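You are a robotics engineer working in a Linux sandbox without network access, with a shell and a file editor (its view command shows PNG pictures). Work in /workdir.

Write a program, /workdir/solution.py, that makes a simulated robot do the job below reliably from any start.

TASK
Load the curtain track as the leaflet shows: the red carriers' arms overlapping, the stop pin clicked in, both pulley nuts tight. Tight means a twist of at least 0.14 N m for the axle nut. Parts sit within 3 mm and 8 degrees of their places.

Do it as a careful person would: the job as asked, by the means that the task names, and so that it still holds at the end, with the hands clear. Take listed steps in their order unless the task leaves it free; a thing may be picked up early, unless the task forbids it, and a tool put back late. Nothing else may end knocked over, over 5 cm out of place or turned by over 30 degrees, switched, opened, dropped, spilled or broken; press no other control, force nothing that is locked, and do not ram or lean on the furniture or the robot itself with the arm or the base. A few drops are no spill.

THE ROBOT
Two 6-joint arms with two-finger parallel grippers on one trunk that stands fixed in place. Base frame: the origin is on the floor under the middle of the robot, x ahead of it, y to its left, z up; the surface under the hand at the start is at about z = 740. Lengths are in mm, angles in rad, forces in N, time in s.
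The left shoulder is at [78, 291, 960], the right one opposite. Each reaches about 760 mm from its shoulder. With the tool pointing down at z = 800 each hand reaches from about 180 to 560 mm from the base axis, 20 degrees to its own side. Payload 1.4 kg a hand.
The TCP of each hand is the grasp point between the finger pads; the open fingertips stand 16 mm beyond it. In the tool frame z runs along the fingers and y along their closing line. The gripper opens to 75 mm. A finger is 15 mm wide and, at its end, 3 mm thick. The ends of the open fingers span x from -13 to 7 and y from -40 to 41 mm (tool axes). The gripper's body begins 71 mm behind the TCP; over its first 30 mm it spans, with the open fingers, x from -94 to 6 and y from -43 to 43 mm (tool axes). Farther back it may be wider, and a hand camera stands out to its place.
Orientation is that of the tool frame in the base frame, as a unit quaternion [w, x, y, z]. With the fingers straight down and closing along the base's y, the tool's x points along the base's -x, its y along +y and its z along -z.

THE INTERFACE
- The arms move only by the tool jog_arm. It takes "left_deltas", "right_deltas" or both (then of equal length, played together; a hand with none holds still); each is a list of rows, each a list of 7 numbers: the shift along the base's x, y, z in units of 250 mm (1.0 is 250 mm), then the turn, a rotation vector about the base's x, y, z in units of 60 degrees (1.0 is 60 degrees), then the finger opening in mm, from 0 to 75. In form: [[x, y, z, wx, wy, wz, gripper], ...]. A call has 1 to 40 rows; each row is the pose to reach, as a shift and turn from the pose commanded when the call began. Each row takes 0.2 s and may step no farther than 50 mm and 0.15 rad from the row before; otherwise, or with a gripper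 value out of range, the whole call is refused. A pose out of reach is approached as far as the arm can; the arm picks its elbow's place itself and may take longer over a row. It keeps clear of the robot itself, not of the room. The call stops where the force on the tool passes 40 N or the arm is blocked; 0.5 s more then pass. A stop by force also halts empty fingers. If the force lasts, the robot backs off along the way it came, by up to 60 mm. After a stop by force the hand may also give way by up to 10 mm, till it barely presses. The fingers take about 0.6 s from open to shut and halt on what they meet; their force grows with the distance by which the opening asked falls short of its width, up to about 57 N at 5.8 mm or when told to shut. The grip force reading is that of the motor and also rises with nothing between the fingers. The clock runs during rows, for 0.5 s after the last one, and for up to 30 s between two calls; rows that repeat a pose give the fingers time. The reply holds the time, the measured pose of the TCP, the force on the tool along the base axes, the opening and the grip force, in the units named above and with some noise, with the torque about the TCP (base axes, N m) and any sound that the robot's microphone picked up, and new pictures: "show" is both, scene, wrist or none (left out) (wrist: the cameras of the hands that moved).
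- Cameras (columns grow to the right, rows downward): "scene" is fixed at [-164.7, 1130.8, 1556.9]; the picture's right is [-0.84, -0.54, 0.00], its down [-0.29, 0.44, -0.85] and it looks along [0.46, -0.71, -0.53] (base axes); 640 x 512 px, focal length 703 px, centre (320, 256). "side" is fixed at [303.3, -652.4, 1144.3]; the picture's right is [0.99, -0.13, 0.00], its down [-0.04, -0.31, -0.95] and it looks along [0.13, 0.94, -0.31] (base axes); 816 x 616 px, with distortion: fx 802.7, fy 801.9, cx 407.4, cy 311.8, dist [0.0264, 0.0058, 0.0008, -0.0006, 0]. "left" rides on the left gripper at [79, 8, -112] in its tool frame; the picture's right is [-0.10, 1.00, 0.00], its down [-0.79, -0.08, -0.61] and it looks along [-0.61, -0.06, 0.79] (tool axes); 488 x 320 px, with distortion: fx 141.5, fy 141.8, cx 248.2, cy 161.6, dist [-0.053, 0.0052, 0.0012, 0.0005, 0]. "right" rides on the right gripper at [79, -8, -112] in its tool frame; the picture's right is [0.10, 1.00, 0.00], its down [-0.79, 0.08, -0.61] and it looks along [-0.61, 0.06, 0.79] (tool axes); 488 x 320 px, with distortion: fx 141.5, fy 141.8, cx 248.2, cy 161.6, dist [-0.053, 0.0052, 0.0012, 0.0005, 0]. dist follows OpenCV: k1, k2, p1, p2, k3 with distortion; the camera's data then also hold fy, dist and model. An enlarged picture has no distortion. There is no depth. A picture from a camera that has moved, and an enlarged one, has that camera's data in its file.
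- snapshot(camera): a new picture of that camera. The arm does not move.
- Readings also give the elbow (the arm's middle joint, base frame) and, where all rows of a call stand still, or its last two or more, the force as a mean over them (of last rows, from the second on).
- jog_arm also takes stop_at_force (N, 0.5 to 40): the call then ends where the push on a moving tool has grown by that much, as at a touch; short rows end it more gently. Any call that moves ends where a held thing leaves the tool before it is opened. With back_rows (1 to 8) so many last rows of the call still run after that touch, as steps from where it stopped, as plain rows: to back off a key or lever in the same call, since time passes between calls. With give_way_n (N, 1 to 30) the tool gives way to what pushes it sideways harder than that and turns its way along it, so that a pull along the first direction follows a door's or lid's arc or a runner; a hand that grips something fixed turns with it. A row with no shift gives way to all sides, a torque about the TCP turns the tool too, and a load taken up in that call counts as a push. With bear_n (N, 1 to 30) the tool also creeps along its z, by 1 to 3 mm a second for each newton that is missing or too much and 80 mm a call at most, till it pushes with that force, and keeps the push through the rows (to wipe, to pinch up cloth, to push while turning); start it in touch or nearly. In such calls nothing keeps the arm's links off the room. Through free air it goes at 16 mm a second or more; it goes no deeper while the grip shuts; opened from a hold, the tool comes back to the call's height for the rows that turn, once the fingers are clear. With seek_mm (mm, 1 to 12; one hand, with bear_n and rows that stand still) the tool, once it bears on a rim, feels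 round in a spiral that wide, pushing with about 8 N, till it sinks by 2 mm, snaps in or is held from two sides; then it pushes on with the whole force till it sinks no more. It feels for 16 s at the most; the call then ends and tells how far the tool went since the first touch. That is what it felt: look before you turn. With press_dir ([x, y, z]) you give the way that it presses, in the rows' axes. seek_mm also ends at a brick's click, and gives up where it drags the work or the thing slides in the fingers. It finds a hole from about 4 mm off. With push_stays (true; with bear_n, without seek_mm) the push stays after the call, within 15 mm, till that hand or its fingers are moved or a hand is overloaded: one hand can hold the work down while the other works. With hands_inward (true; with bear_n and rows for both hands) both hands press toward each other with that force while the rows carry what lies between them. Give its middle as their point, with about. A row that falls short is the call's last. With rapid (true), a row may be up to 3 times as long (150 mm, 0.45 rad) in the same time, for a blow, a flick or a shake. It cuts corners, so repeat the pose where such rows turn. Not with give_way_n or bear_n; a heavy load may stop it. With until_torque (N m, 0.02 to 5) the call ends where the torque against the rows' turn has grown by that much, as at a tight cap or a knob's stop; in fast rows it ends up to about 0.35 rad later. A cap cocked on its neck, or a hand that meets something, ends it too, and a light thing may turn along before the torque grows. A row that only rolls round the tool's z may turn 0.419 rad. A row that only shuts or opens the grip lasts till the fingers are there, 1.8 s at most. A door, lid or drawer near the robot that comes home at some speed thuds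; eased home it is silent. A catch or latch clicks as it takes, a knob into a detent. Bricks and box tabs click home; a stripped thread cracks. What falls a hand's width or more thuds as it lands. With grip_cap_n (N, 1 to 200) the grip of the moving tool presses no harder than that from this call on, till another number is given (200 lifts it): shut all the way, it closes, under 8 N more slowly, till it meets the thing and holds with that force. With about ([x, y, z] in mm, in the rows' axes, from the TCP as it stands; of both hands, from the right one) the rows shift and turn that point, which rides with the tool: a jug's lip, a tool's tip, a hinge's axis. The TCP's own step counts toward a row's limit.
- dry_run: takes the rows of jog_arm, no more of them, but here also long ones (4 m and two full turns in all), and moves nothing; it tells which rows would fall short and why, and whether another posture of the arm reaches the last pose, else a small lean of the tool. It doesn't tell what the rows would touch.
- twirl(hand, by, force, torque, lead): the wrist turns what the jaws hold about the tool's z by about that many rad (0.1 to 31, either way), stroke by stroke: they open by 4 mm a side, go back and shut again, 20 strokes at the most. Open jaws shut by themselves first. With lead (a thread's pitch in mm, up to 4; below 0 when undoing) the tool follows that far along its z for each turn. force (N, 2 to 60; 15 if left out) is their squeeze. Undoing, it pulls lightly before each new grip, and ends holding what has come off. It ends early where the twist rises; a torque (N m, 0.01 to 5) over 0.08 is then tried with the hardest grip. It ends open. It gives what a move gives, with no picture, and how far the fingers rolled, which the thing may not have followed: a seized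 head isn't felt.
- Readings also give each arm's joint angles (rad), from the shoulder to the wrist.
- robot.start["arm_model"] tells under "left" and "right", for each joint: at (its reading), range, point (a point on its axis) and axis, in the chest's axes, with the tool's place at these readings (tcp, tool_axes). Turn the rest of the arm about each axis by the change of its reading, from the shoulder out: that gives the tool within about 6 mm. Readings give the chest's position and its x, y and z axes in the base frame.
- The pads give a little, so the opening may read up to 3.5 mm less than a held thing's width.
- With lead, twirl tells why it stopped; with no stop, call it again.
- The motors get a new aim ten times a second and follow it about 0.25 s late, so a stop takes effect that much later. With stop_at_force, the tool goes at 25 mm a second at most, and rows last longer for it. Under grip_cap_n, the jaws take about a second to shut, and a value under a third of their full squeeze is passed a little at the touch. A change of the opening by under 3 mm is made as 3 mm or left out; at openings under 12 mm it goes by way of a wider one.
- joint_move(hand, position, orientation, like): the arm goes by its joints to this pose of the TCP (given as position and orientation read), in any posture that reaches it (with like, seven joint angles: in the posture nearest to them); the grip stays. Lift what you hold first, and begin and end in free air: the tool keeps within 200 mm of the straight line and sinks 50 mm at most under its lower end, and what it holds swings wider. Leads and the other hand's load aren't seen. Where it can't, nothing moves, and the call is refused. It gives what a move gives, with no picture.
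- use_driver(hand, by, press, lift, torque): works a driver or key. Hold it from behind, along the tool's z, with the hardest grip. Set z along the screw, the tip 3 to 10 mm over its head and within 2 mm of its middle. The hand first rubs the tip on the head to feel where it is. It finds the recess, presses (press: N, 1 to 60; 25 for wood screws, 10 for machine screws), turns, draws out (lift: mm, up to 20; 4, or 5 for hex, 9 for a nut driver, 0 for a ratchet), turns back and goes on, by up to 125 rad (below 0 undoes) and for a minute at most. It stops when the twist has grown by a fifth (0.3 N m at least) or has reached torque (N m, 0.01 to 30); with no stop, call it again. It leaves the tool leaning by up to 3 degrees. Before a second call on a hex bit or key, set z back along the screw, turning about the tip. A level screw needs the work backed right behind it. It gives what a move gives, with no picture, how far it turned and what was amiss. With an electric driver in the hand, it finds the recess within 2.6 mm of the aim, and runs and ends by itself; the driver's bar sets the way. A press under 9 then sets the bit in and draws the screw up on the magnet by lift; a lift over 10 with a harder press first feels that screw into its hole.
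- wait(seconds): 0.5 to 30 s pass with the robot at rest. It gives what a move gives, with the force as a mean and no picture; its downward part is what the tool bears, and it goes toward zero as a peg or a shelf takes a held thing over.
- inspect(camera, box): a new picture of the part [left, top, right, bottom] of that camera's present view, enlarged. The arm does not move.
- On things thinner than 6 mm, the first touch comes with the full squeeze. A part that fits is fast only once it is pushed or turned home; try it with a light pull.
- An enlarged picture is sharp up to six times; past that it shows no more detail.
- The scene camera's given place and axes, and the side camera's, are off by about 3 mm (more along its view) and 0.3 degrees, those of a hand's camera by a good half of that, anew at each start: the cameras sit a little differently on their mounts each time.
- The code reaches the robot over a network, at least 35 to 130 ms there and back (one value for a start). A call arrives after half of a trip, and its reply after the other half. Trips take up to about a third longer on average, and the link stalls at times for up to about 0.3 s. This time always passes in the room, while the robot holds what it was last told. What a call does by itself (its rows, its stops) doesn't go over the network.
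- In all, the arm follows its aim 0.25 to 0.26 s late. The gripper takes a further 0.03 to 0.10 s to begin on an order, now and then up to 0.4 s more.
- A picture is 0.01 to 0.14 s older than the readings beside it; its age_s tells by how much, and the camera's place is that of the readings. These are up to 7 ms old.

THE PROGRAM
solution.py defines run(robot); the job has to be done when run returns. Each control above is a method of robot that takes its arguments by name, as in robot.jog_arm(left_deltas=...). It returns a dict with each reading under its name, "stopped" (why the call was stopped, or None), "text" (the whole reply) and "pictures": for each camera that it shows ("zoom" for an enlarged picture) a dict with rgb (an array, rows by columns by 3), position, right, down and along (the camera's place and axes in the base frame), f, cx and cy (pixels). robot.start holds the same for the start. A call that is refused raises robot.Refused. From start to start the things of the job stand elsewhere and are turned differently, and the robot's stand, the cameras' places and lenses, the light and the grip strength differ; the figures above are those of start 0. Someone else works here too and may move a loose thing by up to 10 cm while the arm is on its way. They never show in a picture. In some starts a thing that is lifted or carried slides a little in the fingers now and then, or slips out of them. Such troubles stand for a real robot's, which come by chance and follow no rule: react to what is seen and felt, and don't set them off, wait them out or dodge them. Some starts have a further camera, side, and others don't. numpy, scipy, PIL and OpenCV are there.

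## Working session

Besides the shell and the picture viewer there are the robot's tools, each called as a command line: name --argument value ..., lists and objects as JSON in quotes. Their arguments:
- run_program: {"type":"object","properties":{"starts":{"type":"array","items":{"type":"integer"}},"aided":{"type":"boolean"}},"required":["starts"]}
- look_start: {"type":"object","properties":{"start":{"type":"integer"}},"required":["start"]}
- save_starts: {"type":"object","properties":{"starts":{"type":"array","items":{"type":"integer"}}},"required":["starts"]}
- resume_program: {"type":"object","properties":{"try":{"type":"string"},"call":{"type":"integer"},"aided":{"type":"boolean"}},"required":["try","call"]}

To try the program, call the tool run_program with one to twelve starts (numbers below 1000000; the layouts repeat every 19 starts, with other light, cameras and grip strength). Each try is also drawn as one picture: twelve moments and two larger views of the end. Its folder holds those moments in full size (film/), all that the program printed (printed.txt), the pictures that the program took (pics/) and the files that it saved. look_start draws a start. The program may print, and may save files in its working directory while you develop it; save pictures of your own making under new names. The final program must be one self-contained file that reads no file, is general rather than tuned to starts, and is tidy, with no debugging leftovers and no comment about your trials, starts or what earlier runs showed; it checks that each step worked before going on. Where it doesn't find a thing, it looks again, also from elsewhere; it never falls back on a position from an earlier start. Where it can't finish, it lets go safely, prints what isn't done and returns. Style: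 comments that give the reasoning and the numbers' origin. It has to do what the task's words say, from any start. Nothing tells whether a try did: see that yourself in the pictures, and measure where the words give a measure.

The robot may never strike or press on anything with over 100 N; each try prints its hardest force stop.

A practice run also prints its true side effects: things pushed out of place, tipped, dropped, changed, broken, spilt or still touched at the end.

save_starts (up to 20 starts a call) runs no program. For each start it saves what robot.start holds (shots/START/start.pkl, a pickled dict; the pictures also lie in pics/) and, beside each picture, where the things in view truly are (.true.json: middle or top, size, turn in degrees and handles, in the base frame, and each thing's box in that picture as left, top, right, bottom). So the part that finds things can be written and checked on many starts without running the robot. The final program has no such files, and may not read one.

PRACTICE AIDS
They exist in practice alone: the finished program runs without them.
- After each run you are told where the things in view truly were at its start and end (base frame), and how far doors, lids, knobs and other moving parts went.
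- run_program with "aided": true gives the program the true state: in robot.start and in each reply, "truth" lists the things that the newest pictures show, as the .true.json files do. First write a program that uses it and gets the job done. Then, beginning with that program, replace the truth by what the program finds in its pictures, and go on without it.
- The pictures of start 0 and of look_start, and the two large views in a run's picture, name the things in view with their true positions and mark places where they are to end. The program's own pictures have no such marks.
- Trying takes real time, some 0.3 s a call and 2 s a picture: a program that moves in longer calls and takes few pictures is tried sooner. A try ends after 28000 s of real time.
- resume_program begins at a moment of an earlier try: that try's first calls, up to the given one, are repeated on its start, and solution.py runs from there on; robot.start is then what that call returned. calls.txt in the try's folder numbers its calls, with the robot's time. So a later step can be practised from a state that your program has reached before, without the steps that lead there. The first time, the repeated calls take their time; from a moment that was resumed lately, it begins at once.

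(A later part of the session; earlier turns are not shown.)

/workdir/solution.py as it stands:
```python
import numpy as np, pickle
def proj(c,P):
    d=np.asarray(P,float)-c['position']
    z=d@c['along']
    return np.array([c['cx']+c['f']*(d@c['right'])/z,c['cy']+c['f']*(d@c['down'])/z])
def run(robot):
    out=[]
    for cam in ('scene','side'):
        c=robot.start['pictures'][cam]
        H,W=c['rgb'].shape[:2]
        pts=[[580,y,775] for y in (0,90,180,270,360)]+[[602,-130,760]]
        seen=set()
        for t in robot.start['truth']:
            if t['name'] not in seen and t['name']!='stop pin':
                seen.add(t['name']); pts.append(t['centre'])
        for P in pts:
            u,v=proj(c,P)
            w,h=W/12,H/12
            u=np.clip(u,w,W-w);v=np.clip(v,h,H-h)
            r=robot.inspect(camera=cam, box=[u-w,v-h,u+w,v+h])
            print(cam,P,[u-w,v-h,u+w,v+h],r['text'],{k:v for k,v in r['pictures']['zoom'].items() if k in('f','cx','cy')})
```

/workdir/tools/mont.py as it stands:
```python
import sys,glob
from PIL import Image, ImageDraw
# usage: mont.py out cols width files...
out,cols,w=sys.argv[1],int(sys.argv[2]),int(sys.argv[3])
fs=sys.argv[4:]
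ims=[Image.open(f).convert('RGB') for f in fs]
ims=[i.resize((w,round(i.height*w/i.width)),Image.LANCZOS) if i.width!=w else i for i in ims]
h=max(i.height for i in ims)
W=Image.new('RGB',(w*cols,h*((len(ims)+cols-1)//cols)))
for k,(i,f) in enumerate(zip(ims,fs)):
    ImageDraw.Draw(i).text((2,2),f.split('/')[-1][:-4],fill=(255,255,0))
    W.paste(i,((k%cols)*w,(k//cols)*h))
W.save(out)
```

View /workdir/pics/m.png

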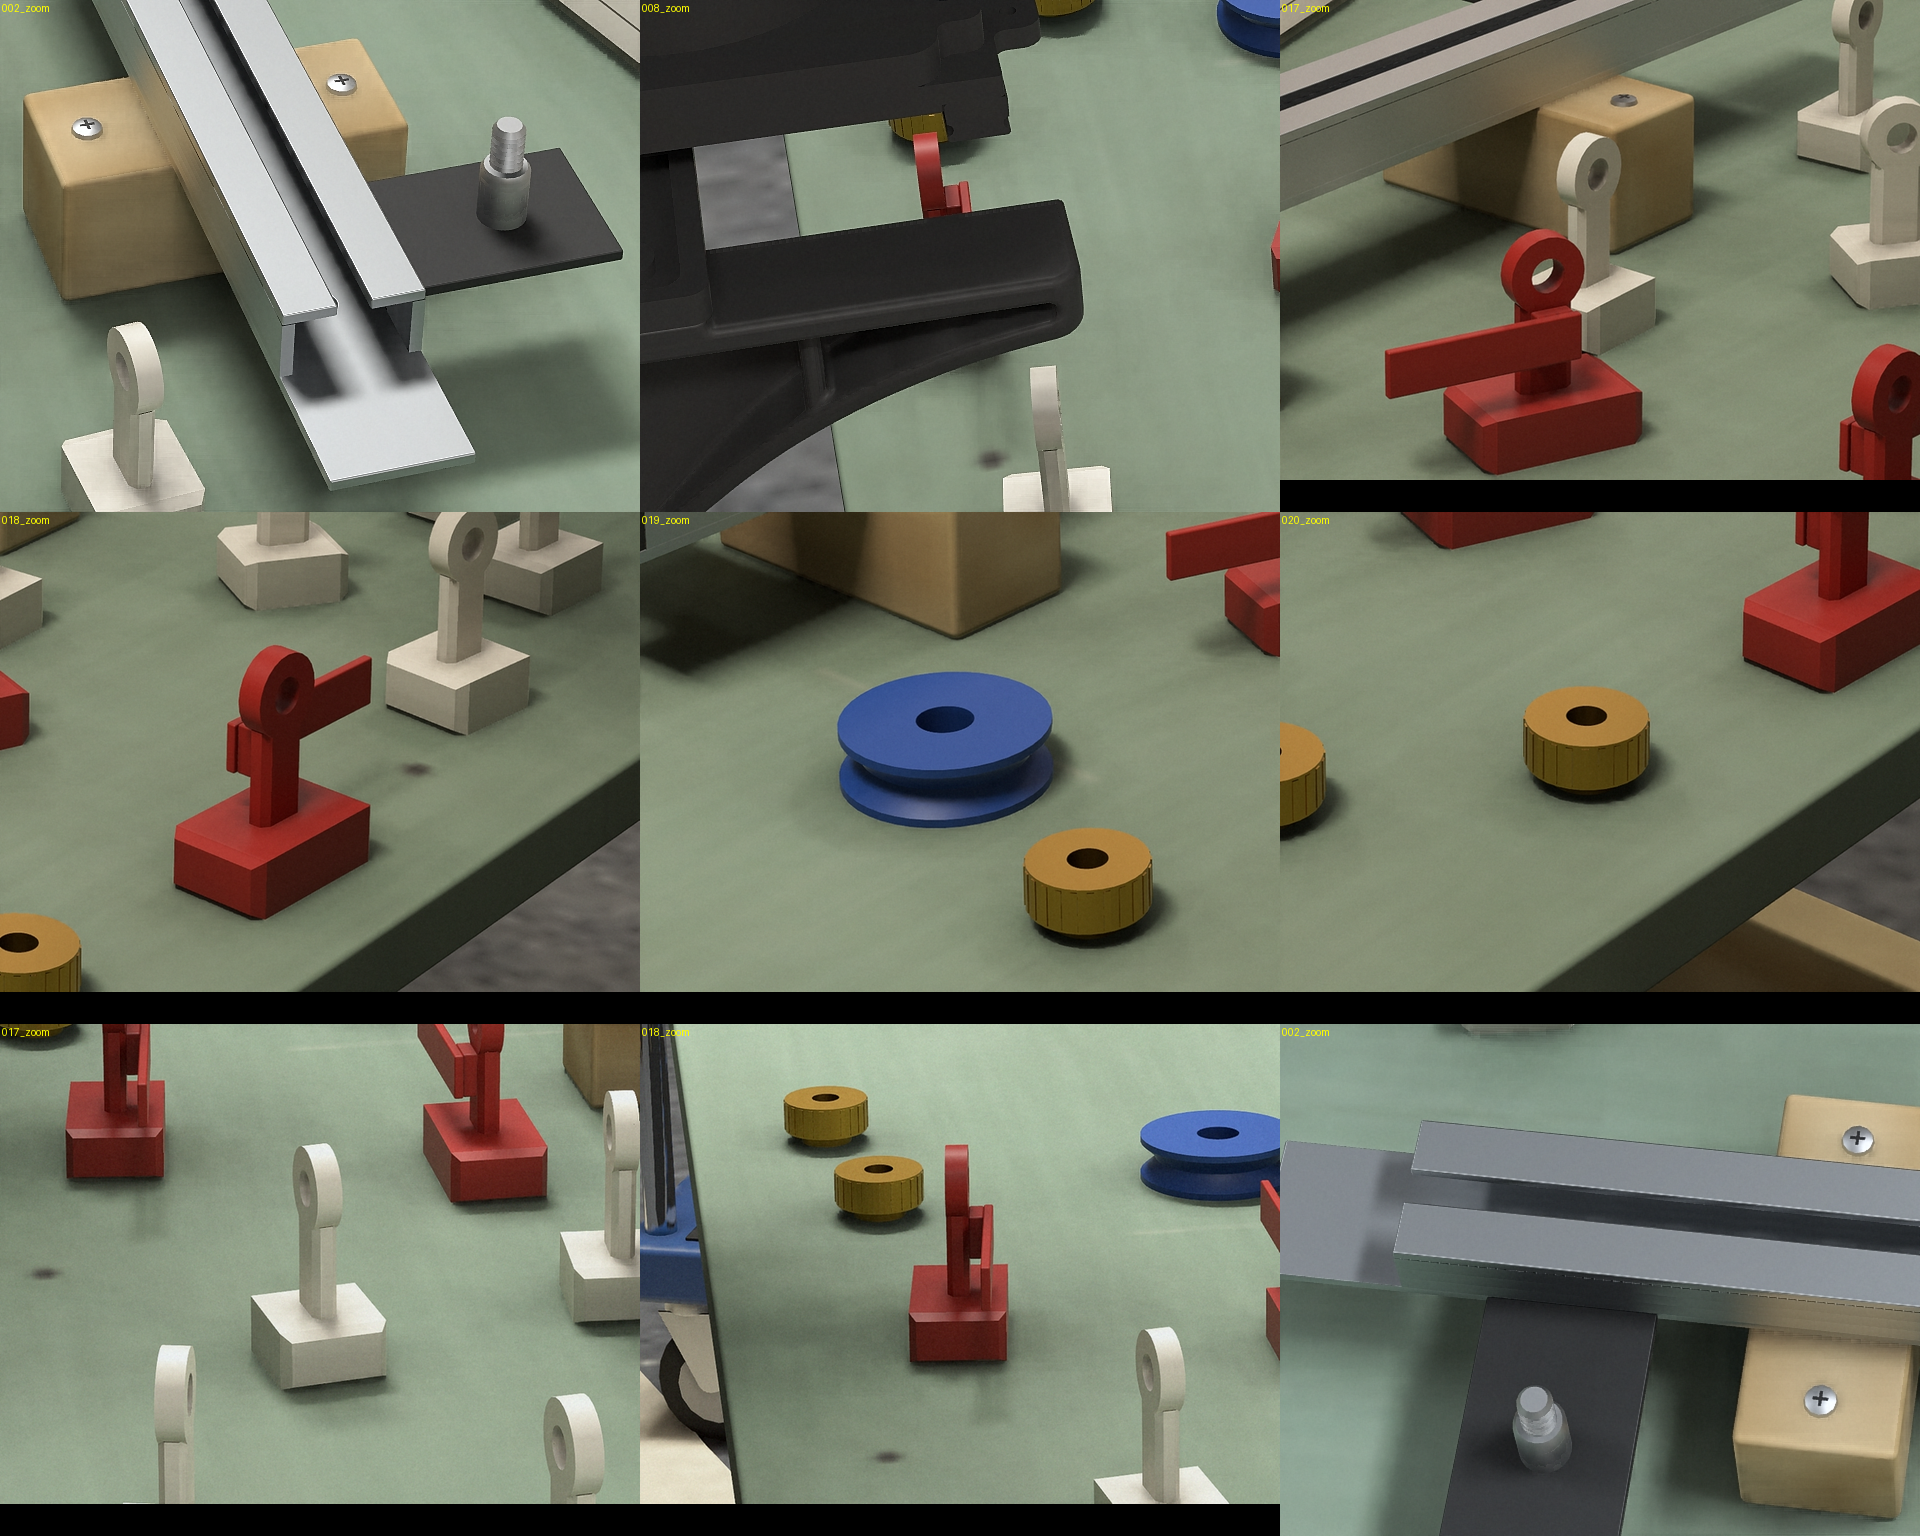

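```bash
cd /workdir; cat > tools/tri.py <<'E'
import json,numpy as np
np.set_printoptions(precision=1,suppress=True)
def cam(f):
    c=json.load(open(f)); return {k:(np.array(v) if isinstance(v,list) else v) for k,v in c.items()}
def ray(c,u,v):
    d=c['along']+c['right']*(u-c['cx'])/c['f']+c['down']*(v-c['cy'])/c['f']; return c['position'],d/np.linalg.norm(d)
def tri(rs):
    A=sum(np.eye(3)-np.outer(d,d) for o,d in rs); b=sum((np.eye(3)-np.outer(d,d))@o for o,d in rs)
    P=np.linalg.solve(A,b); return P,max(np.linalg.norm(np.cross(P-o,d)) for o,d in rs)
def onz(c,u,v,z):
    o,d=ray(c,u,v); return o+d*(z-o[2])/d[2]
if __name__=='__main__':
    a=cam('runs/003_start6/pics/002_zoom.json');b=cam('runs/003_start6/pics/012_zoom.json');e=cam('runs/003_start6/pics/005_zoom.json')
    k=816/640
    for n,p,q in [('ledge a',(0,312),(866,823)),('ledge b',(57,418),(1003,835)),('lip1',(120,225),(875,710)),('lip2',(141,263),(924,711)),('lip3',(160,292),(958,714)),('lip4',(182,329),(1008,717)),('axle',(396,360),(1147,643)),('screw1',(418,60),(835,654)),('screw2',(549,254),(1068,669)),('plate',(501,450),(1228,721))]:
        print(n,*tri([ray(a,*p),ray(b,(q[0]-640)*k,(q[1]-512)*k)]))
    for z in (772,774,776): print('hole',onz(b,(941-640)*k,(750-512)*k,z))
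    for z in (786,788,790,792): print('cap',onz(e,412,95,z),onz(e,488,185,z),onz(a,120,225,z),onz(a,182,329,z))
    for z in (800,804): print('axle',onz(e,491,304,z),onz(a,396,360,z))
    for z in (772,): print('plate',onz(e,321,291,z),onz(e,442,238,z),onz(e,572,395,z),onz(e,453,453,z),onz(a,250,329,z),onz(a,386,268,z),onz(a,501,450,z)); print('screw',onz(e,92,215,z),onz(e,234,396,z),onz(a,418,60,z),onz(a,549,254,z))
E
python3 tools/tri.py; cat runs/003_start6/pics/002_zoom.json
```

```text
ledge a [560.    7.4 784.5] 0.9475235289266416
ledge b [593.    6.5 784.7] 0.6741023198572192
lip1 [559.8  41.2 801.9] 1.1125445177887776
lip2 [572.1  40.5 802.9] 1.0604203814720077
lip3 [580.9  41.1 802.4] 1.3311262059434608
lip4 [593.   40.8 802.8] 0.9088784006572637
axle [627.8  80.4 811.9] 0.9982301565313013
screw1 [543.5 139.4 783.3] 1.2230661588389717
screw2 [608.8 139.6 783.5] 0.9393410769051068
plate [650.7  99.7 785.3] 0.8837386552747305
hole [574.4  98.7 772. ]
hole [574.6  93.2 774. ]
hole [574.7  87.7 776. ]
cap [552.5 408.4 786. ] [586.7 408.1 786. ] [553.6  45.4 786. ] [586.8  45.3 786. ]
cap [553.4 407.  788. ] [587.5 406.6 788. ] [554.6  44.8 788. ] [587.7  44.7 788. ]
cap [554.4 405.5 790. ] [588.4 405.2 790. ] [555.5  44.3 790. ] [588.5  44.2 790. ]
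cap [555.3 404.1 792. ] [589.2 403.8 792. ] [556.4  43.7 792. ] [589.4  43.6 792. ]
axle [623.8 374.9 800. ] [624.2  84.  800. ]
axle [625.3 372.2 804. ] [625.8  82.7 804. ]
plate [588.2 355.2 772. ] [589.2 395.5 772. ] [646.3 394.9 772. ] [646.3 355.2 772. ] [588.8  64.6 772. ] [589.5 104.3 772. ] [647. 104. 772.]
screw [538.7 314.  772. ] [605.  313.9 772. ] [539.5 143.4 772. ] [605.2 143.8 772. ]
{"position": [949.4, -192.4, 1639.2], "right": [0.4569, 0.8895, 0.0], "down": [0.7506, -0.3855, -0.5367], "along": [-0.4774, 0.2452, -0.8438], "f": 3792.1, "cx": -0.4, "cy": -46.2, "age_s": 0.052}
```

```bash
cd /workdir; cat > tools/kin.py <<'E'
import numpy as np,pickle
from scipy.spatial.transform import Rotation as Rot
def rot(v): return Rot.from_rotvec(v).as_matrix()
class Kin:
    def __init__(s,m,chest=(0,0,960)):
        use=[i for i,r in enumerate(m['range']) if r[1]>r[0]]; s.use=use
        s.at=np.array(m['at'])[use]; s.rng=np.array(m['range'])[use]
        s.pt=np.array(m['point'])[use]+chest; s.ax=np.array(m['axis'])[use]; s.ax/=np.linalg.norm(s.ax,axis=1)[:,None]
        s.tcp=np.array(m['tcp'])+chest; s.R=Rot.from_matrix(np.array(m['tool_axes']).T).as_matrix()
    def fk(s,q):
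        R=np.eye(3);t=np.zeros(3);P=[];A=[]
        Rs=rot(s.ax*(q-s.at)[:,None])
        for i in range(6):
            P.append(R@s.pt[i]+t);A.append(R@s.ax[i])
            t=t+R@(s.pt[i]-Rs[i]@s.pt[i]);R=R@Rs[i]
        return R@s.tcp+t,R@s.R,np.array(P),np.array(A)
    def ik(s,p,R,q=None):
        q=s.at.copy() if q is None else q.copy()
        for it in range(80):
            pp,RR,P,A=s.fk(q)
            e=np.r_[p-pp,200*Rot.from_matrix(R@RR.T).as_rotvec()]
            if np.linalg.norm(e)<0.01: break
            J=np.r_[np.cross(A,pp-P).T,200*A.T]
            d=np.linalg.solve(J.T@J+20*np.eye(6),J.T@e)
            d*=min(1,0.3/abs(d).max())
            q=np.clip(q+d,s.rng[:,0],s.rng[:,1]); q[2]=min(q[2],2.93)
        return q,np.linalg.norm(e)
def tool(az,lean):
    "az: heading of the tool's -x, lean>0: fingers point away from the camera side (deg)"
    return rot([0,0,np.radians(az)])@rot([0,-np.radians(lean),0])@np.diag([-1.,1,-1])
if __name__=='__main__':
    d=pickle.load(open('shots/0/start.pkl','rb'))
    K={h:Kin(d['arm_model'][h]) for h in('left','right')}
    np.set_printoptions(precision=2,suppress=True,linewidth=200)
    for h,p in [('left',(576,22,826)),('left',(628,80,805)),('left',(628,368,805)),('right',(576,22,826))]:
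        print(h,p,'(elbow angle; full stretch 2.97)')
        azs=range(-180,180,15)
        print('    ',' '.join(f'{a:4d}' for a in azs))
        for lean in (-50,-40,-30,-20,-10,0,10,20,30,40,50,60):
            row=[]
            for az in azs:
                q,e=K[h].ik(np.array(p,float),tool(az,lean))
                row.append(f'{q[2]:4.1f}' if e<0.1 else '   .')
            print(f'{lean:4d}',' '.join(row))
E
python3 tools/kin.py
```

```text
left (576, 22, 826) (elbow angle; full stretch 2.97)
     -180 -165 -150 -135 -120 -105  -90  -75  -60  -45  -30  -15    0   15   30   45   60   75   90  105  120  135  150  165
 -50    .    .    .    .    .    .    .    .    .    .    .    .    .    .    .    .    .    .  0.9    .    .    .    .    .
 -40    .    .  0.9    .    .    .    .    .    .    .    .    .    .    .    .    .    .    .  0.7    .    .    .    .    .
 -30    .    .  0.7    .    .    .    .    .    .    .    .    .    .    .    .    .    .    .  0.5    .    .    .    .    .
 -20    .    .    .    .    .    .    .    .    .    .    .    .    .    .    .    .    .    .    .    .    .    .    .    .
 -10    .    .    .    .    .    .    .    .    .    .    .    .    .    .    .    .    .    .    .    .    .    .    .    .
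   0    .    .    .    .    .    .    .    .    .    .    .    .    .    .    .    .    .    .    .    .    .    .    .    .
  10    .    .    .    .    .    .    .    .    .    .    .    .    .    .    .    .    .    .    .    .    .    .    .    .
  20    .    .    .    .    .    .    .    .    .    .    .    .    .    .    .    .    .    .    .    .    .    .    .    .
  30    .    .    .    .    .    .    .    .  0.6  0.8  0.8  0.8  0.7    .    .    .    .    .    .    .    .    .    .    .
  40    .    .    .    .    .    .    .  0.8  1.1  1.2  1.2  1.2  1.1  0.9  0.4    .    .    .    .    .    .    .    .    .
  50    .    .    .    .    .    .  0.7  1.1  1.4  1.5  1.5  1.5  1.4  1.2  0.8    .    .    .    .    .    .    .    .    .
  60    .    .    .    .    .    .  0.9  1.3  1.6  1.7  1.7  1.7  1.6  1.4  1.0    .    .    .    .    .    .    .    .    .
left (628, 80, 805) (elbow angle; full stretch 2.97)
     -180 -165 -150 -135 -120 -105  -90  -75  -60  -45  -30  -15    0   15   30   45   60   75   90  105  120  135  150  165
 -50    .    .    .    .    .    .    .    .    .    .    .    .    .    .    .    .    .    .    .    .    .    .    .    .
 -40    .    .    .    .    .    .    .    .    .    .    .    .    .    .    .    .    .    .    .    .    .    .    .    .
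 -30    .    .    .    .    .    .    .    .    .    .    .    .    .    .    .    .    .    .    .    .    .    .    .    .
 -20    .    .    .    .    .    .    .    .    .    .    .    .    .    .    .    .    .    .    .    .    .    .    .    .
 -10    .    .    .    .    .    .    .    .    .    .    .    .    .    .    .    .    .    .    .    .    .    .    .    .
   0    .    .    .    .    .    .    .    .    .    .    .    .    .    .    .    .    .    .    .    .    .    .    .    .
  10    .    .    .    .    .    .    .    .    .    .    .    .    .    .    .    .    .    .    .    .    .    .    .    .
  20    .    .    .    .    .    .    .    .    .    .    .    .    .    .    .    .    .    .    .    .    .    .    .    .
  30    .    .    .    .    .    .    .    .    .    .  0.4  0.5    .    .    .    .    .    .    .    .    .    .    .    .
  40    .    .    .    .    .    .    .    .  0.7  1.0  1.1  1.1  1.0  0.8    .    .    .    .    .    .    .    .    .    .
  50    .    .    .    .    .    .    .  0.7  1.1  1.3  1.4  1.4  1.3  1.1  0.8    .    .    .    .    .    .    .    .    .
  60    .    .    .    .    .    .    .  1.0  1.3  1.5  1.6  1.6  1.5  1.4  1.1    .    .    .    .    .    .    .    .    .
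left (628, 368, 805) (elbow angle; full stretch 2.97)
     -180 -165 -150 -135 -120 -105  -90  -75  -60  -45  -30  -15    0   15   30   45   60   75   90  105  120  135  150  165
 -50    .    .    .    .    .  0.7    .    .    .    .    .    .    .    .    .    .    .    .    .    .  0.8    .    .    .
 -40    .    .    .    .    .  0.6    .    .    .    .    .    .    .    .    .    .    .    .    .    .  0.7    .    .    .
 -30    .    .    .    .    .  0.5    .    .    .    .    .    .    .    .    .    .    .    .    .    .  0.6    .    .    .
 -20    .    .    .    .    .    .    .    .    .    .    .    .    .    .    .    .    .    .    .    .    .    .    .    .
 -10    .    .    .    .    .    .    .    .    .    .    .    .    .    .    .    .    .    .    .    .    .    .    .    .
   0    .    .    .    .    .    .    .    .    .    .    .    .    .    .    .    .    .    .    .    .    .    .    .    .
  10    .    .    .    .    .    .    .    .    .    .    .    .    .    .    .    .    .    .    .    .    .    .    .    .
  20    .    .    .    .    .    .    .    .    .    .    .    .    .    .    .    .    .    .    .    .    .    .    .    .
  30    .    .    .    .    .    .    .    .    .  0.6  0.8  1.0  1.0  1.0  1.0  0.8  0.5    .    .    .    .    .    .    .
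  40    .    .    .    .    .    .    .    .  0.3  0.9  1.2  1.3  1.4  1.4  1.3  1.2  0.9    .    .    .    .    .    .    .
  50    .    .    .    .    .    .    .    .  0.7  1.2  1.4  1.6  1.6  1.6  1.5  1.4  1.1  0.6    .    .    .    .    .    .
  60    .    .    .    .    .    .    .    .  0.8  1.3  1.6  1.7  1.8  1.8  1.7  1.6  1.3  0.8    .    .    .    .    .    .
right (576, 22, 826) (elbow angle; full stretch 2.97)
     -180 -165 -150 -135 -120 -105  -90  -75  -60  -45  -30  -15    0   15   30   45   60   75   90  105  120  135  150  165
 -50    .    .    .    .    .    .  0.8    .    .    .    .    .    .    .    .    .    .    .    .    .    .    .    .    .
 -40    .    .    .    .    .    .  0.6    .    .    .    .    .    .    .    .    .    .    .    .    .    .    .    .    .
 -30    .    .    .    .    .    .    .    .    .    .    .    .    .    .    .    .    .    .    .    .    .    .    .    .
 -20    .    .    .    .    .    .    .    .    .    .    .    .    .    .    .    .    .    .    .    .    .    .    .    .
 -10    .    .    .    .    .    .    .    .    .    .    .    .    .    .    .    .    .    .    .    .    .    .    .    .
   0    .    .    .    .    .    .    .    .    .    .    .    .    .    .    .    .    .    .    .    .    .    .    .    .
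  10    .    .    .    .    .    .    .    .    .    .    .    .    .    .    .    .    .    .    .    .    .    .    .    .
  20    .    .    .    .    .    .    .    .    .    .    .    .    .    .    .    .    .    .    .    .    .    .    .    .
  30    .    .    .    .    .    .    .    .    .    .    .    .    .    .  0.4    .    .    .    .    .    .    .    .    .
  40    .    .    .    .    .    .    .    .    .    .    .  0.4  0.8  1.0  1.1  1.0  0.9  0.6    .    .    .    .    .    .
  50    .    .    .    .    .    .    .    .    .    .    .  0.9  1.2  1.3  1.4  1.3  1.2  1.0  0.3    .    .    .    .    .
  60    .    .    .    .    .    .    .    .    .    .  0.5  1.2  1.4  1.5  1.6  1.6  1.5  1.2  0.8    .    .    .    .    .
```

```bash
cd /workdir; cat > tools/base0.py <<'E'
import numpy as np, pickle, time, os
from scipy.spatial.transform import Rotation as Rot
def rot(v): return Rot.from_rotvec(v).as_matrix()
def tool(az,lean): return rot([0,0,np.radians(az)])@rot([0,-np.radians(lean),0])@np.diag([-1.,1,-1])
def Rq(q): return Rot.from_quat([*q[1:],q[0]]).as_matrix()
class X:
    def __init__(s,robot):
        s.r=robot;s.last=robot.start;s.log=[('start',{},robot.start,None)]
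        s.cmd={h:s.pose(h) for h in('left','right')}
    def pose(s,h): return np.array(s.last[h+'_position']),Rq(s.last[h+'_orientation'])
    def call(s,n,**k):
        t=time.time();r=getattr(s.r,n)(**k);r['real']=time.time()-t
        if 'left_position' in r or 'right_position' in r: s.last={**s.last,**r}
        s.log.append((n,k,r,dict(s.cmd)));return r
    def go(s,h,p,R,g=75,step=30,hold=1,**k):
        p0,R0=s.cmd[h];d=np.array(p)-p0;w=Rot.from_matrix(R@R0.T).as_rotvec()
        n=int(max(1,np.ceil(np.linalg.norm(d)/step),np.ceil(np.linalg.norm(w)/0.1)))
        rows=[[*(d*f/250),*(w*f/(np.pi/3)),g] for f in list(np.arange(1,n+1)/n)+[1]*hold]
        s.cmd[h]=(np.array(p,float),R)
        return s.call('jog_arm',**{h+'_deltas':[[float(x) for x in r] for r in rows]},**k)
    def zoomat(s,cam,P,z=6):
        c=s.r.start['pictures'][cam];H,W=c['rgb'].shape[:2]
        d=np.asarray(P,float)-c['position'];u=c['cx']+c['f']*(d@c['right'])/(d@c['along']);v=c['cy']+c['f']*(d@c['down'])/(d@c['along'])
        w,h=W/z/2,H/z/2;u=np.clip(u,w,W-w);v=np.clip(v,h,H-h)
        return s.call('inspect',camera=cam,box=[float(x) for x in(u-w,v-h,u+w,v+h)])
    def save(s): pickle.dump(s.log,open('log.pkl','wb'))
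E
cat tools/base0.py - > solution.py <<'E'
def run(robot):
    x=X(robot)
    try:
        for p,az,lean in [((400,300,900),0,10),((480,150,900),0,25),((560,60,900),0,35),((576,25,850),0,35)]:
            x.go('left',p,tool(az,lean),g=40,show='both')
            x.call('inspect',camera='left',box=[166,105,330,213])
        p=np.array([576,25,850.]);R=tool(0,35)
        for ax in range(3):
            for d in (1,2,3,4,5,6,8,10,9,8,7,6,5,4,2,0):
                x.go('left',p+np.eye(3)[ax]*d,R,g=40,hold=0)
        x.call('wait',seconds=3)
        for g in (75,50,30,20,10,0):
            x.go('left',p,R,g=g,hold=3)
            x.call('inspect',camera='left',box=[187,118,309,198])
            x.zoomat('scene',p,5);x.zoomat('side',p,5)
        x.zoomat('side',p+[-80,0,50],2);x.zoomat('scene',p+[-80,0,50],2)
    finally: x.save()
E
```

```text
(no output)
```

run_program --starts '[6]' --aided true

```text
start 6: the program ran to its end; ended at 66 s after 83 calls; force stops 0; side effects: none; picture: runs/004_start6/film.png
truly, at the start (base frame, mm): curtain glider middle [530.0, 226.0, 767.0], turned -87.0 degrees; curtain glider middle [422.0, 53.0, 767.0], turned -105.0 degrees; curtain glider middle [415.0, -14.0, 767.0], turned -81.0 degrees; curtain glider middle [421.0, -115.0, 767.0], turned -68.0 degrees; master carrier middle [476.0, 401.0, 767.0], turned -71.0 degrees; master carrier middle [402.0, 238.0, 767.0], turned 72.0 degrees; curtain glider middle [430.0, 130.0, 767.0], turned -113.0 degrees; curtain glider middle [489.0, 168.0, 767.0], turned -104.0 degrees; curtain glider middle [518.0, 81.0, 767.0], turned -88.0 degrees; curtain glider middle [522.0, -30.0, 767.0], turned -102.0 degrees; cord pulley middle [556.0, 454.0, 747.0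], turned -54.0 degrees; cord pulley middle [436.0, 518.0, 747.0], turned -67.0 degrees; stop pin middle [602.0, -130.0, 763.0], turned -90.0 degrees; axle nut middle [384.0, 368.0, 747.0], turned 174.0 degrees; axle nut middle [387.0, 454.0, 747.0], turned 151.0 degrees
truly, at the end (base frame, mm): curtain glider middle [530.0, 226.0, 767.0], turned -87.0 degrees; curtain glider middle [422.0, 53.0, 767.0], turned -105.0 degrees; curtain glider middle [415.0, -14.0, 767.0], turned -81.0 degrees; curtain glider middle [421.0, -115.0, 767.0], turned -68.0 degrees; master carrier middle [476.0, 401.0, 767.0], turned -71.0 degrees; master carrier middle [402.0, 238.0, 767.0], turned 72.0 degrees; curtain glider middle [430.0, 130.0, 767.0], turned -113.0 degrees; curtain glider middle [489.0, 168.0, 767.0], turned -104.0 degrees; curtain glider middle [518.0, 81.0, 767.0], turned -88.0 degrees; curtain glider middle [522.0, -30.0, 767.0], turned -102.0 degrees; cord pulley middle [556.0, 454.0, 747.0], turned -54.0 degrees; cord pulley middle [436.0, 518.0, 747.0], turned -67.0 degrees; stop pin middle [602.0, -130.0, 763.0], turned -90.0 degrees; axle nut middle [384.0, 368.0, 747.0], turned 174.0 degrees; axle nut middle [387.0, 454.0, 747.0], turned 151.0 degrees; curtain track leaflet middle [801.0, 109.0, 873.0], turned -69.0 degrees
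```

```bash
cd /workdir; ls runs/004_start6 runs/004_start6/pics | tr '\n' ' '; python3 - <<'E'
import sys;sys.path.insert(0,'tools')
from base0 import *
np.set_printoptions(precision=1,suppress=True,linewidth=200)
L=pickle.load(open('runs/004_start6/log.pkl','rb'))
print(L[1][2]['text'][:1200],[k for k in L[1][2]])
for i,(n,k,r,cmd) in enumerate(L[1:],1):
    if 'left_position' in r:
        p=np.array(r['left_position']);R=Rq(r['left_orientation'])
        print(i,cmd['left'][0],p,np.degrees(Rot.from_matrix(R@cmd['left'][1].T).as_rotvec()),r['left_contact_force'],r['left_opening'],round(r['real'],1))
    elif i<9: print(i,n,round(r['real'],1))
E
```

```text
runs/004_start6: calls.txt film film.png log.pkl pics printed.txt solution.py  runs/004_start6/pics: 000_left.json 000_left.png 000_right.json 000_right.png 000_scene.json 000_scene.png 000_side.json 000_side.png 001_left.json 001_left.png 001_scene.json 001_scene.png 002_zoom.json 002_zoom.png 003_left.json 003_left.png 003_scene.json 003_scene.png 004_zoom.json 004_zoom.png 005_left.json 005_left.png 005_scene.json 005_scene.png 006_zoom.json 006_zoom.png 007_left.json 007_left.png 007_scene.json 007_scene.png 008_zoom.json 008_zoom.png 067_zoom.json 067_zoom.png 068_zoom.json 068_zoom.png 069_zoom.json 069_zoom.png 071_zoom.json 071_zoom.png 072_zoom.json 072_zoom.png 073_zoom.json 073_zoom.png 076_zoom.json 076_zoom.png 077_zoom.json 077_zoom.png 078_zoom.json 078_zoom.png 080_zoom.json 080_zoom.png 081_zoom.json 081_zoom.png 082_zoom.json 082_zoom.png 084_zoom.json 084_zoom.png 085_zoom.json 085_zoom.png 086_zoom.json 086_zoom.png 089_zoom.json 089_zoom.png 090_zoom.json 090_zoom.png 091_zoom.json 091_zoom.png 092_zoom.json 092_zoom.png 093_zoom.json 093_zoom.png time: 2.6
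left_position: [393.1, 300.3, 901.6]
left_orientation: [0.084, 0.003, 0.996, -0.004]
left_contact_force: [-1.3, 1.3, -0.4]
left_wrist_torque: [-0.02, 0.01, -0.01]
left_opening: 40.0
left_finger_force: 0.0
left_joint angles: [-0.003, 0.281, 0.0, 1.801, 0.892, 1.562, -0.009]
left_elbow: [152.9, 300.0, 1214.0]
right_position: [305.4, -132.0, 983.8]
right_orientation: [0.0, -0.003, 1.0, 0.005]
right_contact_force: [0.5, -0.3, -0.6]
right_wrist_torque: [-0.01, 0.02, -0.01]
right_opening: 75.0
right_finger_force: 0.1
right_joint angles: [0.522, 0.236, 0.0, 1.546, 1.354, 1.562, 0.517]
right_elbow: [131.0, -259.1, 1217.1]
left joints allow a turn about the tool's z of: [2.094, -2.094]
chest position: [-0.0, 0.0, 960.0]
chest axes: [[1.0, 0.0, 0.0], [0.0, 1.0, 0.0], [0.0, 0.0, 1.0]] ['stopped', 'text', 'time', 'left_position', 'left_orientation', 'left_contact_force', 'left_wrist_torque', 'left_opening', 'left_finger_force', 'left_joint angles', 'left_elbow', 'right_position', 'right_orientation', 'right_contact_force', 'right_wrist_torque', 'right_opening', 'right_finger_force', 'right_joint angles', 'right_elbow', "left joints allow a turn about the tool's z of", 'chest position', 'chest axes', 'truth', 'pictures', 'real']
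1 [400. 300. 900.] [393.1 300.3 901.6] [-0.4  0.4 -0.4] [-1.3, 1.3, -0.4] 40.0 1.9
2 inspect 0.3
3 [480. 150. 900.] [474.9 152.5 899.5] [ 0.1  0.6 -0.3] [-1.1, 1.2, -0.5] 40.0 1.6
4 inspect 0.4
5 [560.  60. 900.] [559.6  61.3 904.9] [-0.4 -0.4 -0.1] [-1.7, 0.6, -0.4] 40.0 1.4
6 inspect 0.3
7 [576.  25. 850.] [573.4  27.9 853.5] [-0.1  0.2 -0.1] [-2.0, 1.7, 0.8] 40.0 1.2
8 inspect 0.3
9 [577.  25. 850.] [574.6  27.2 853.6] [-0.2  0.1 -0.1] [-1.6, 1.7, 0.1] 40.0 0.4
10 [578.  25. 850.] [576.9  26.5 853.8] [-0.3 -0.2 -0.1] [-1.4, 1.5, -0.4] 40.0 0.4
11 [579.  25. 850.] [577.9  25.8 854.6] [-0.4 -0.3 -0.1] [-1.1, 1.1, 0.0] 40.0 0.4
12 [580.  25. 850.] [579.3  25.5 854.5] [-0.5 -0.5 -0. ] [-3.1, 3.1, -0.6] 40.0 0.4
13 [581.  25. 850.] [580.9  23.8 855. ] [-0.7 -0.6 -0.2] [-3.0, 1.7, -0.3] 40.0 0.4
14 [582.  25. 850.] [582.3  23.9 855.6] [-0.7 -0.6 -0.1] [-2.7, 1.6, -0.4] 40.0 0.4
15 [584.  25. 850.] [584.2  24.4 855.2] [-0.6 -0.6  0. ] [-4.2, 2.1, 0.1] 40.0 0.5
16 [586.  25. 850.] [585.4  24.  855.4] [-0.6 -0.7  0. ] [-2.6, 0.8, -0.9] 40.0 0.4
17 [585.  25. 850.] [585.5  23.7 855.5] [-0.6 -0.7  0. ] [-1.8, 1.6, -0.2] 40.0 0.4
18 [584.  25. 850.] [585.5  23.2 856. ] [-0.7 -0.7  0. ] [1.4, -1.0, -0.1] 40.0 0.3
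19 [583.  25. 850.] [582.9  24.3 851.7] [-0.4 -0.2  0. ] [0.8, -0.6, -0.3] 40.0 0.3
20 [582.  25. 850.] [582.6  23.9 851.5] [-0.4 -0.2  0. ] [0.5, -0.4, 0.0] 40.0 0.3
21 [581.  25. 850.] [581.   24.6 849.1] [-0.2  0.1 -0.2] [1.2, -0.6, 0.1] 40.0 0.5
22 [580.  25. 850.] [579.8  25.3 847.1] [ 0.   0.3 -0.1] [2.2, -0.8, 0.4] 40.0 0.4
23 [578.  25. 850.] [575.1  27.4 838.4] [ 0.5  1.2 -0.2] [2.8, -2.1, -0.4] 40.0 0.4
24 [576.  25. 850.] [573.7  27.9 838.9] [ 0.5  1.2 -0.2] [1.8, -1.4, 0.1] 40.0 0.5
25 [576.  26. 850.] [574.   27.8 839.7] [ 0.5  1.2 -0.2] [2.8, -0.7, 0.1] 40.0 0.4
26 [576.  27. 850.] [574.2  28.1 839.6] [ 0.5  1.2 -0.1] [2.4, -1.3, 0.9] 40.0 0.4
27 [576.  28. 850.] [573.4  28.7 839.9] [ 0.4  1.2 -0.1] [2.9, -1.6, 0.3] 40.0 0.5
28 [576.  29. 850.] [573.   29.6 840.5] [ 0.4  1.2 -0.1] [2.4, -1.0, 0.1] 40.0 0.4
29 [576.  30. 850.] [573.6  30.4 839.5] [ 0.4  1.1 -0. ] [1.4, -0.8, 0.7] 40.0 0.4
30 [576.  31. 850.] [573.   31.6 840.4] [0.4 1.1 0.1] [1.5, -1.5, -0.6] 40.0 0.4
31 [576.  33. 850.] [572.5  32.2 839.9] [0.4 1.  0.1] [1.9, -1.4, -0.5] 40.0 0.4
32 [576.  35. 850.] [572.5  33.7 840.5] [0.4 1.  0.1] [1.6, -1.6, -0.5] 40.0 0.4
33 [576.  34. 850.] [572.5  33.7 840.3] [0.4 1.  0.1] [0.8, -1.1, -0.2] 40.0 0.5
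34 [576.  33. 850.] [571.9  33.  839.8] [0.4 1.2 0.1] [-0.9, 0.9, -0.4] 40.0 0.4
35 [576.  32. 850.] [572.   33.  840.1] [0.4 1.  0.1] [1.0, 0.4, 0.0] 40.0 0.4
36 [576.  31. 850.] [573.9  32.3 843.1] [0.2 0.7 0.2] [-2.3, 0.8, -1.0] 40.0 0.5
37 [576.  30. 850.] [574.1  31.  844.3] [0.1 0.4 0. ] [-0.9, 1.4, -0.8] 40.0 0.4
38 [576.  29. 850.] [574.9  29.4 847.5] [-0.1  0.2 -0. ] [-1.4, 1.3, 0.3] 40.0 0.4
39 [576.  27. 850.] [575.5  27.7 849.5] [-0.1  0.1 -0. ] [-1.7, 1.0, 0.0] 40.0 0.5
40 [576.  25. 850.] [575.6  27.3 850.8] [-0.2 -0.2 -0.1] [-3.7, 2.4, -0.9] 40.0 0.4
41 [576.  25. 851.] [577.4  26.3 855.3] [-0.4 -0.4 -0.1] [-1.6, 1.4, 0.0] 40.0 0.4
42 [576.  25. 852.] [577.3  26.4 855.4] [-0.4 -0.3 -0.1] [-1.3, 1.7, -0.4] 40.0 0.4
43 [576.  25. 853.] [576.8  26.6 855.3] [-0.3 -0.2 -0.1] [-3.0, 2.2, 0.1] 40.0 0.4
44 [576.  25. 854.] [577.1  26.6 856.6] [-0.4 -0.3 -0.1] [-1.2, 0.2, 0.8] 40.0 0.4
45 [576.  25. 855.] [577.6  26.3 858.8] [-0.5 -0.4 -0.2] [1.0, 0.2, 1.1] 40.0 0.5
46 [576.  25. 856.] [576.5  26.9 858.2] [-0.3 -0.2 -0.1] [-1.5, 1.9, -0.3] 40.0 0.4
47 [576.  25. 858.] [576.7  26.9 859. ] [-0.3 -0.2 -0.1] [-0.2, 0.8, -0.2] 40.0 0.4
48 [576.  25. 860.] [576.8  26.9 860.5] [-0.3 -0.2 -0.1] [-1.0, 0.4, -0.8] 40.0 0.4
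49 [576.  25. 859.] [576.8  26.9 860.4] [-0.3 -0.2 -0.1] [-1.5, 1.5, 0.5] 40.0 0.4
50 [576.  25. 858.] [576.8  26.9 860.4] [-0.3 -0.2 -0.1] [-1.6, 0.3, 0.2] 40.0 0.4
51 [576.  25. 857.] [576.8  26.9 860.3] [-0.3 -0.2 -0.1] [0.0, 0.6, 1.0] 40.0 0.4
52 [576.  25. 856.] [576.8  26.8 860.2] [-0.3 -0.2 -0.1] [-0.5, 0.6, 0.1] 40.0 0.5
53 [576.  25. 855.] [576.8  26.8 860.3] [-0.3 -0.2 -0.1] [-0.8, 0.3, 0.2] 40.0 0.4
54 [576.  25. 854.] [576.9  26.8 860.3] [-0.3 -0.2 -0.1] [-0.8, -0.5, 0.1] 40.0 0.4
55 [576.  25. 852.] [577.9  26.2 860.4] [-0.5 -0.4 -0.2] [1.1, -1.6, 1.0] 40.0 0.4
56 [576.  25. 850.] [577.8  26.3 858.9] [-0.5 -0.4 -0.2] [1.2, 0.8, 1.1] 40.0 0.4
57 [576.  25. 850.] [577.8  26.3 859. ] [-0.5 -0.4 -0.2] [-0.8, 0.7, 0.9] 40.0 1.3
58 [576.  25. 850.] [577.9  26.3 859. ] [-0.5 -0.4 -0.2] [0.9, -0.1, 0.9] 75.0 0.8
62 [576.  25. 850.] [576.6  27.  855.8] [-0.3 -0.2 -0.1] [0.7, 0.0, -0.1] 50.0 0.7
66 [576.  25. 850.] [576.9  26.7 854.5] [-0.4 -0.2 -0.1] [0.3, -0.3, 0.0] 30.0 0.7
70 [576.  25. 850.] [576.4  27.  854.2] [-0.3 -0.1 -0.1] [-0.4, 1.3, 0.0] 20.0 0.7
74 [576.  25. 850.] [577.4  26.3 854.6] [-0.4 -0.4 -0.1] [0.4, 0.0, -0.3] 10.0 0.6
78 [576.  25. 850.] [577.1  26.5 854.4] [-0.4 -0.3 -0.1] [-1.5, 0.9, 0.0] 0.0 0.7
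```

```bash
cd /workdir; python3 tools/mont.py pics/m.png 3 640 runs/004_start6/pics/{001_left,003_left,007_left,008_zoom,071_zoom,089_zoom,090_zoom,091_zoom,092_zoom}.png; python3 - <<'E'
import sys;sys.path.insert(0,'tools')
from base0 import *
from kin import Kin
np.set_printoptions(precision=1,suppress=True,linewidth=200)
L=pickle.load(open('runs/004_start6/log.pkl','rb'))
K=Kin(L[0][2]['arm_model']['left'])
for i,(n,k,r,cmd) in enumerate(L[1:58],1):
    if 'left_position' in r:
        q=np.array(r['left_joint angles'])[K.use]
        qc,e=K.ik(*cmd['left'],q)
        print(i,(q*1000).astype(int),np.round((q-qc)*1000).astype(int),K.fk(q)[0]-r['left_position'] if i<10 else '')
E
```

```text
1 [  -3  281 1801  892 1562   -9] [ -3 -21  20   8  -9  -9] [-0.1 -0.3  0.2]
3 [ 365  468 1578  695 1716  328] [ -3 -13  21   2  -7  -8] [-0.4 -0.1 -0.5]
5 [ 496  794 1084  702 1843  417] [ -3 -17  15  -9  -6  -3] [ 0.1 -0.3 -0.5]
7 [ 539  991  922  691 1866  454] [ -3 -22  25  -1  -5  -4] [-0.2  0.1  0.1]
9 [ 538  997  915  691 1864  454] [ -3 -21  28  -5  -7  -3] [-0.3  0.4 -1.1]
10 [ 538 1004  902  691 1864  454] [ -2 -19  25 -10  -6  -3] 
11 [ 538 1004  895  691 1864  454] [ -1 -24  29 -14  -6  -2] 
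12 [ 538 1010  887  691 1864  454] [  0 -23  31 -19  -5  -1] 
13 [ 538 1018  871  696 1866  454] [  1 -21  26 -19  -3   0] 
14 [ 536 1025  857  703 1864  454] [  0 -20  22 -17  -4   1] 
15 [ 534 1033  843  707 1864  454] [ -1 -24  30 -23  -3   2] 
16 [ 534 1040  829  712 1864  454] [  1 -29  39 -28  -2   4] 
17 [ 534 1042  826  716 1864  454] [  0 -21  25 -19  -3   3] 
18 [ 536 1042  826  714 1864  454] [  1 -15  13 -16  -3   2] 
19 [ 536 1042  838  714 1864  454] [  1  -9  14 -11  -4   2] 
20 [ 536 1042  838  714 1864  454] [ 0 -3  3 -6 -4  1] 
21 [ 538 1042  845  712 1866  454] [ 1  2  0 -3 -3  0] 
22 [ 538 1042  853  710 1864  454] [ 0  8 -3  0 -5 -1] 
23 [ 538 1038  885  700 1866  454] [-2 15  8 -1 -4 -3] 
24 [ 538 1030  902  691 1866  454] [-4 17  5 -1 -5 -4] 
25 [ 538 1028  902  693 1866  454] [-3 18 -1  4 -4 -3] 
26 [ 538 1028  902  693 1864  454] [-1 22 -7  8 -6 -1] 
27 [ 538 1020  913  686 1864  454] [ 1 18 -2  4 -5  0] 
28 [ 536 1016  923  682 1864  454] [ 0 16  2  4 -4  1] 
29 [ 534 1016  927  677 1864  454] [ 0 19 -1  2 -3  3] 
30 [ 534 1008  935  675 1864  454] [ 2 16  1  3 -2  4] 
31 [ 532 1004  946  667 1864  454] [ 3 17  1  2 -1  7] 
32 [ 531  998  955  665 1864  452] [ 5 17 -2  6  1  8] 
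33 [ 531  998  955  665 1864  452] [ 3 14  4  3  0  7] 
34 [ 532 1000  955  665 1864  454] [ 3 13 10  0 -1  7] 
35 [ 532 1000  955  665 1864  454] [ 1 10 15 -4 -1  6] 
36 [ 532 1000  944  667 1864  452] [ 0  7 10 -5 -2  2] 
37 [ 534 1000  942  667 1864  454] [ 0  3 14 -8 -3  3] 
38 [ 534 1000  930  672 1864  454] [-2  0  9 -6 -4  1] 
39 [ 536 1000  923  677 1864  454] [-3 -6 14 -8 -6 -1] 
40 [ 538 1000  918  679 1864  454] [ -4 -13  21 -13  -7  -4] 
41 [ 538 1000  904  686 1864  454] [ -4 -12  10  -9  -7  -4] 
42 [ 538  998  904  688 1864  454] [ -4 -14  13 -11  -7  -4] 
43 [ 538 1000  904  691 1864  454] [ -4 -11  16 -11  -7  -4] 
44 [ 538  998  899  693 1864  454] [ -4 -13  14 -13  -7  -4] 
45 [ 538  998  894  698 1864  454] [ -4 -12  12 -11  -7  -4] 
46 [ 538  998  894  703 1864  454] [ -4 -12  15 -10  -7  -4] 
47 [ 538  998  890  705 1864  454] [ -4 -11  17 -15  -7  -4] 
48 [ 538  998  883  714 1864  454] [ -4 -10  17 -13  -7  -4] 
49 [ 538  998  883  714 1864  454] [ -4 -10  13 -10  -7  -4] 
50 [ 538  998  883  714 1864  454] [ -4 -11  10  -6  -7  -4] 
51 [ 538  998  883  714 1864  454] [ -4 -11   7  -3  -7  -4] 
52 [ 538  998  883  712 1864  454] [ -4 -12   4  -1  -7  -4] 
53 [ 538  998  883  714 1864  454] [ -4 -12   1   5  -7  -4] 
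54 [ 538  998  883  712 1864  454] [ -4 -13  -2   6  -7  -4] 
55 [ 538  998  887  705 1864  454] [ -4 -14  -4   6  -7  -4] 
56 [ 538 1000  890  702 1864  454] [ -4 -13  -7  10  -7  -4] 
57 [ 538 1000  890  702 1864  454] [ -4 -13  -7  10  -7  -4] 
```

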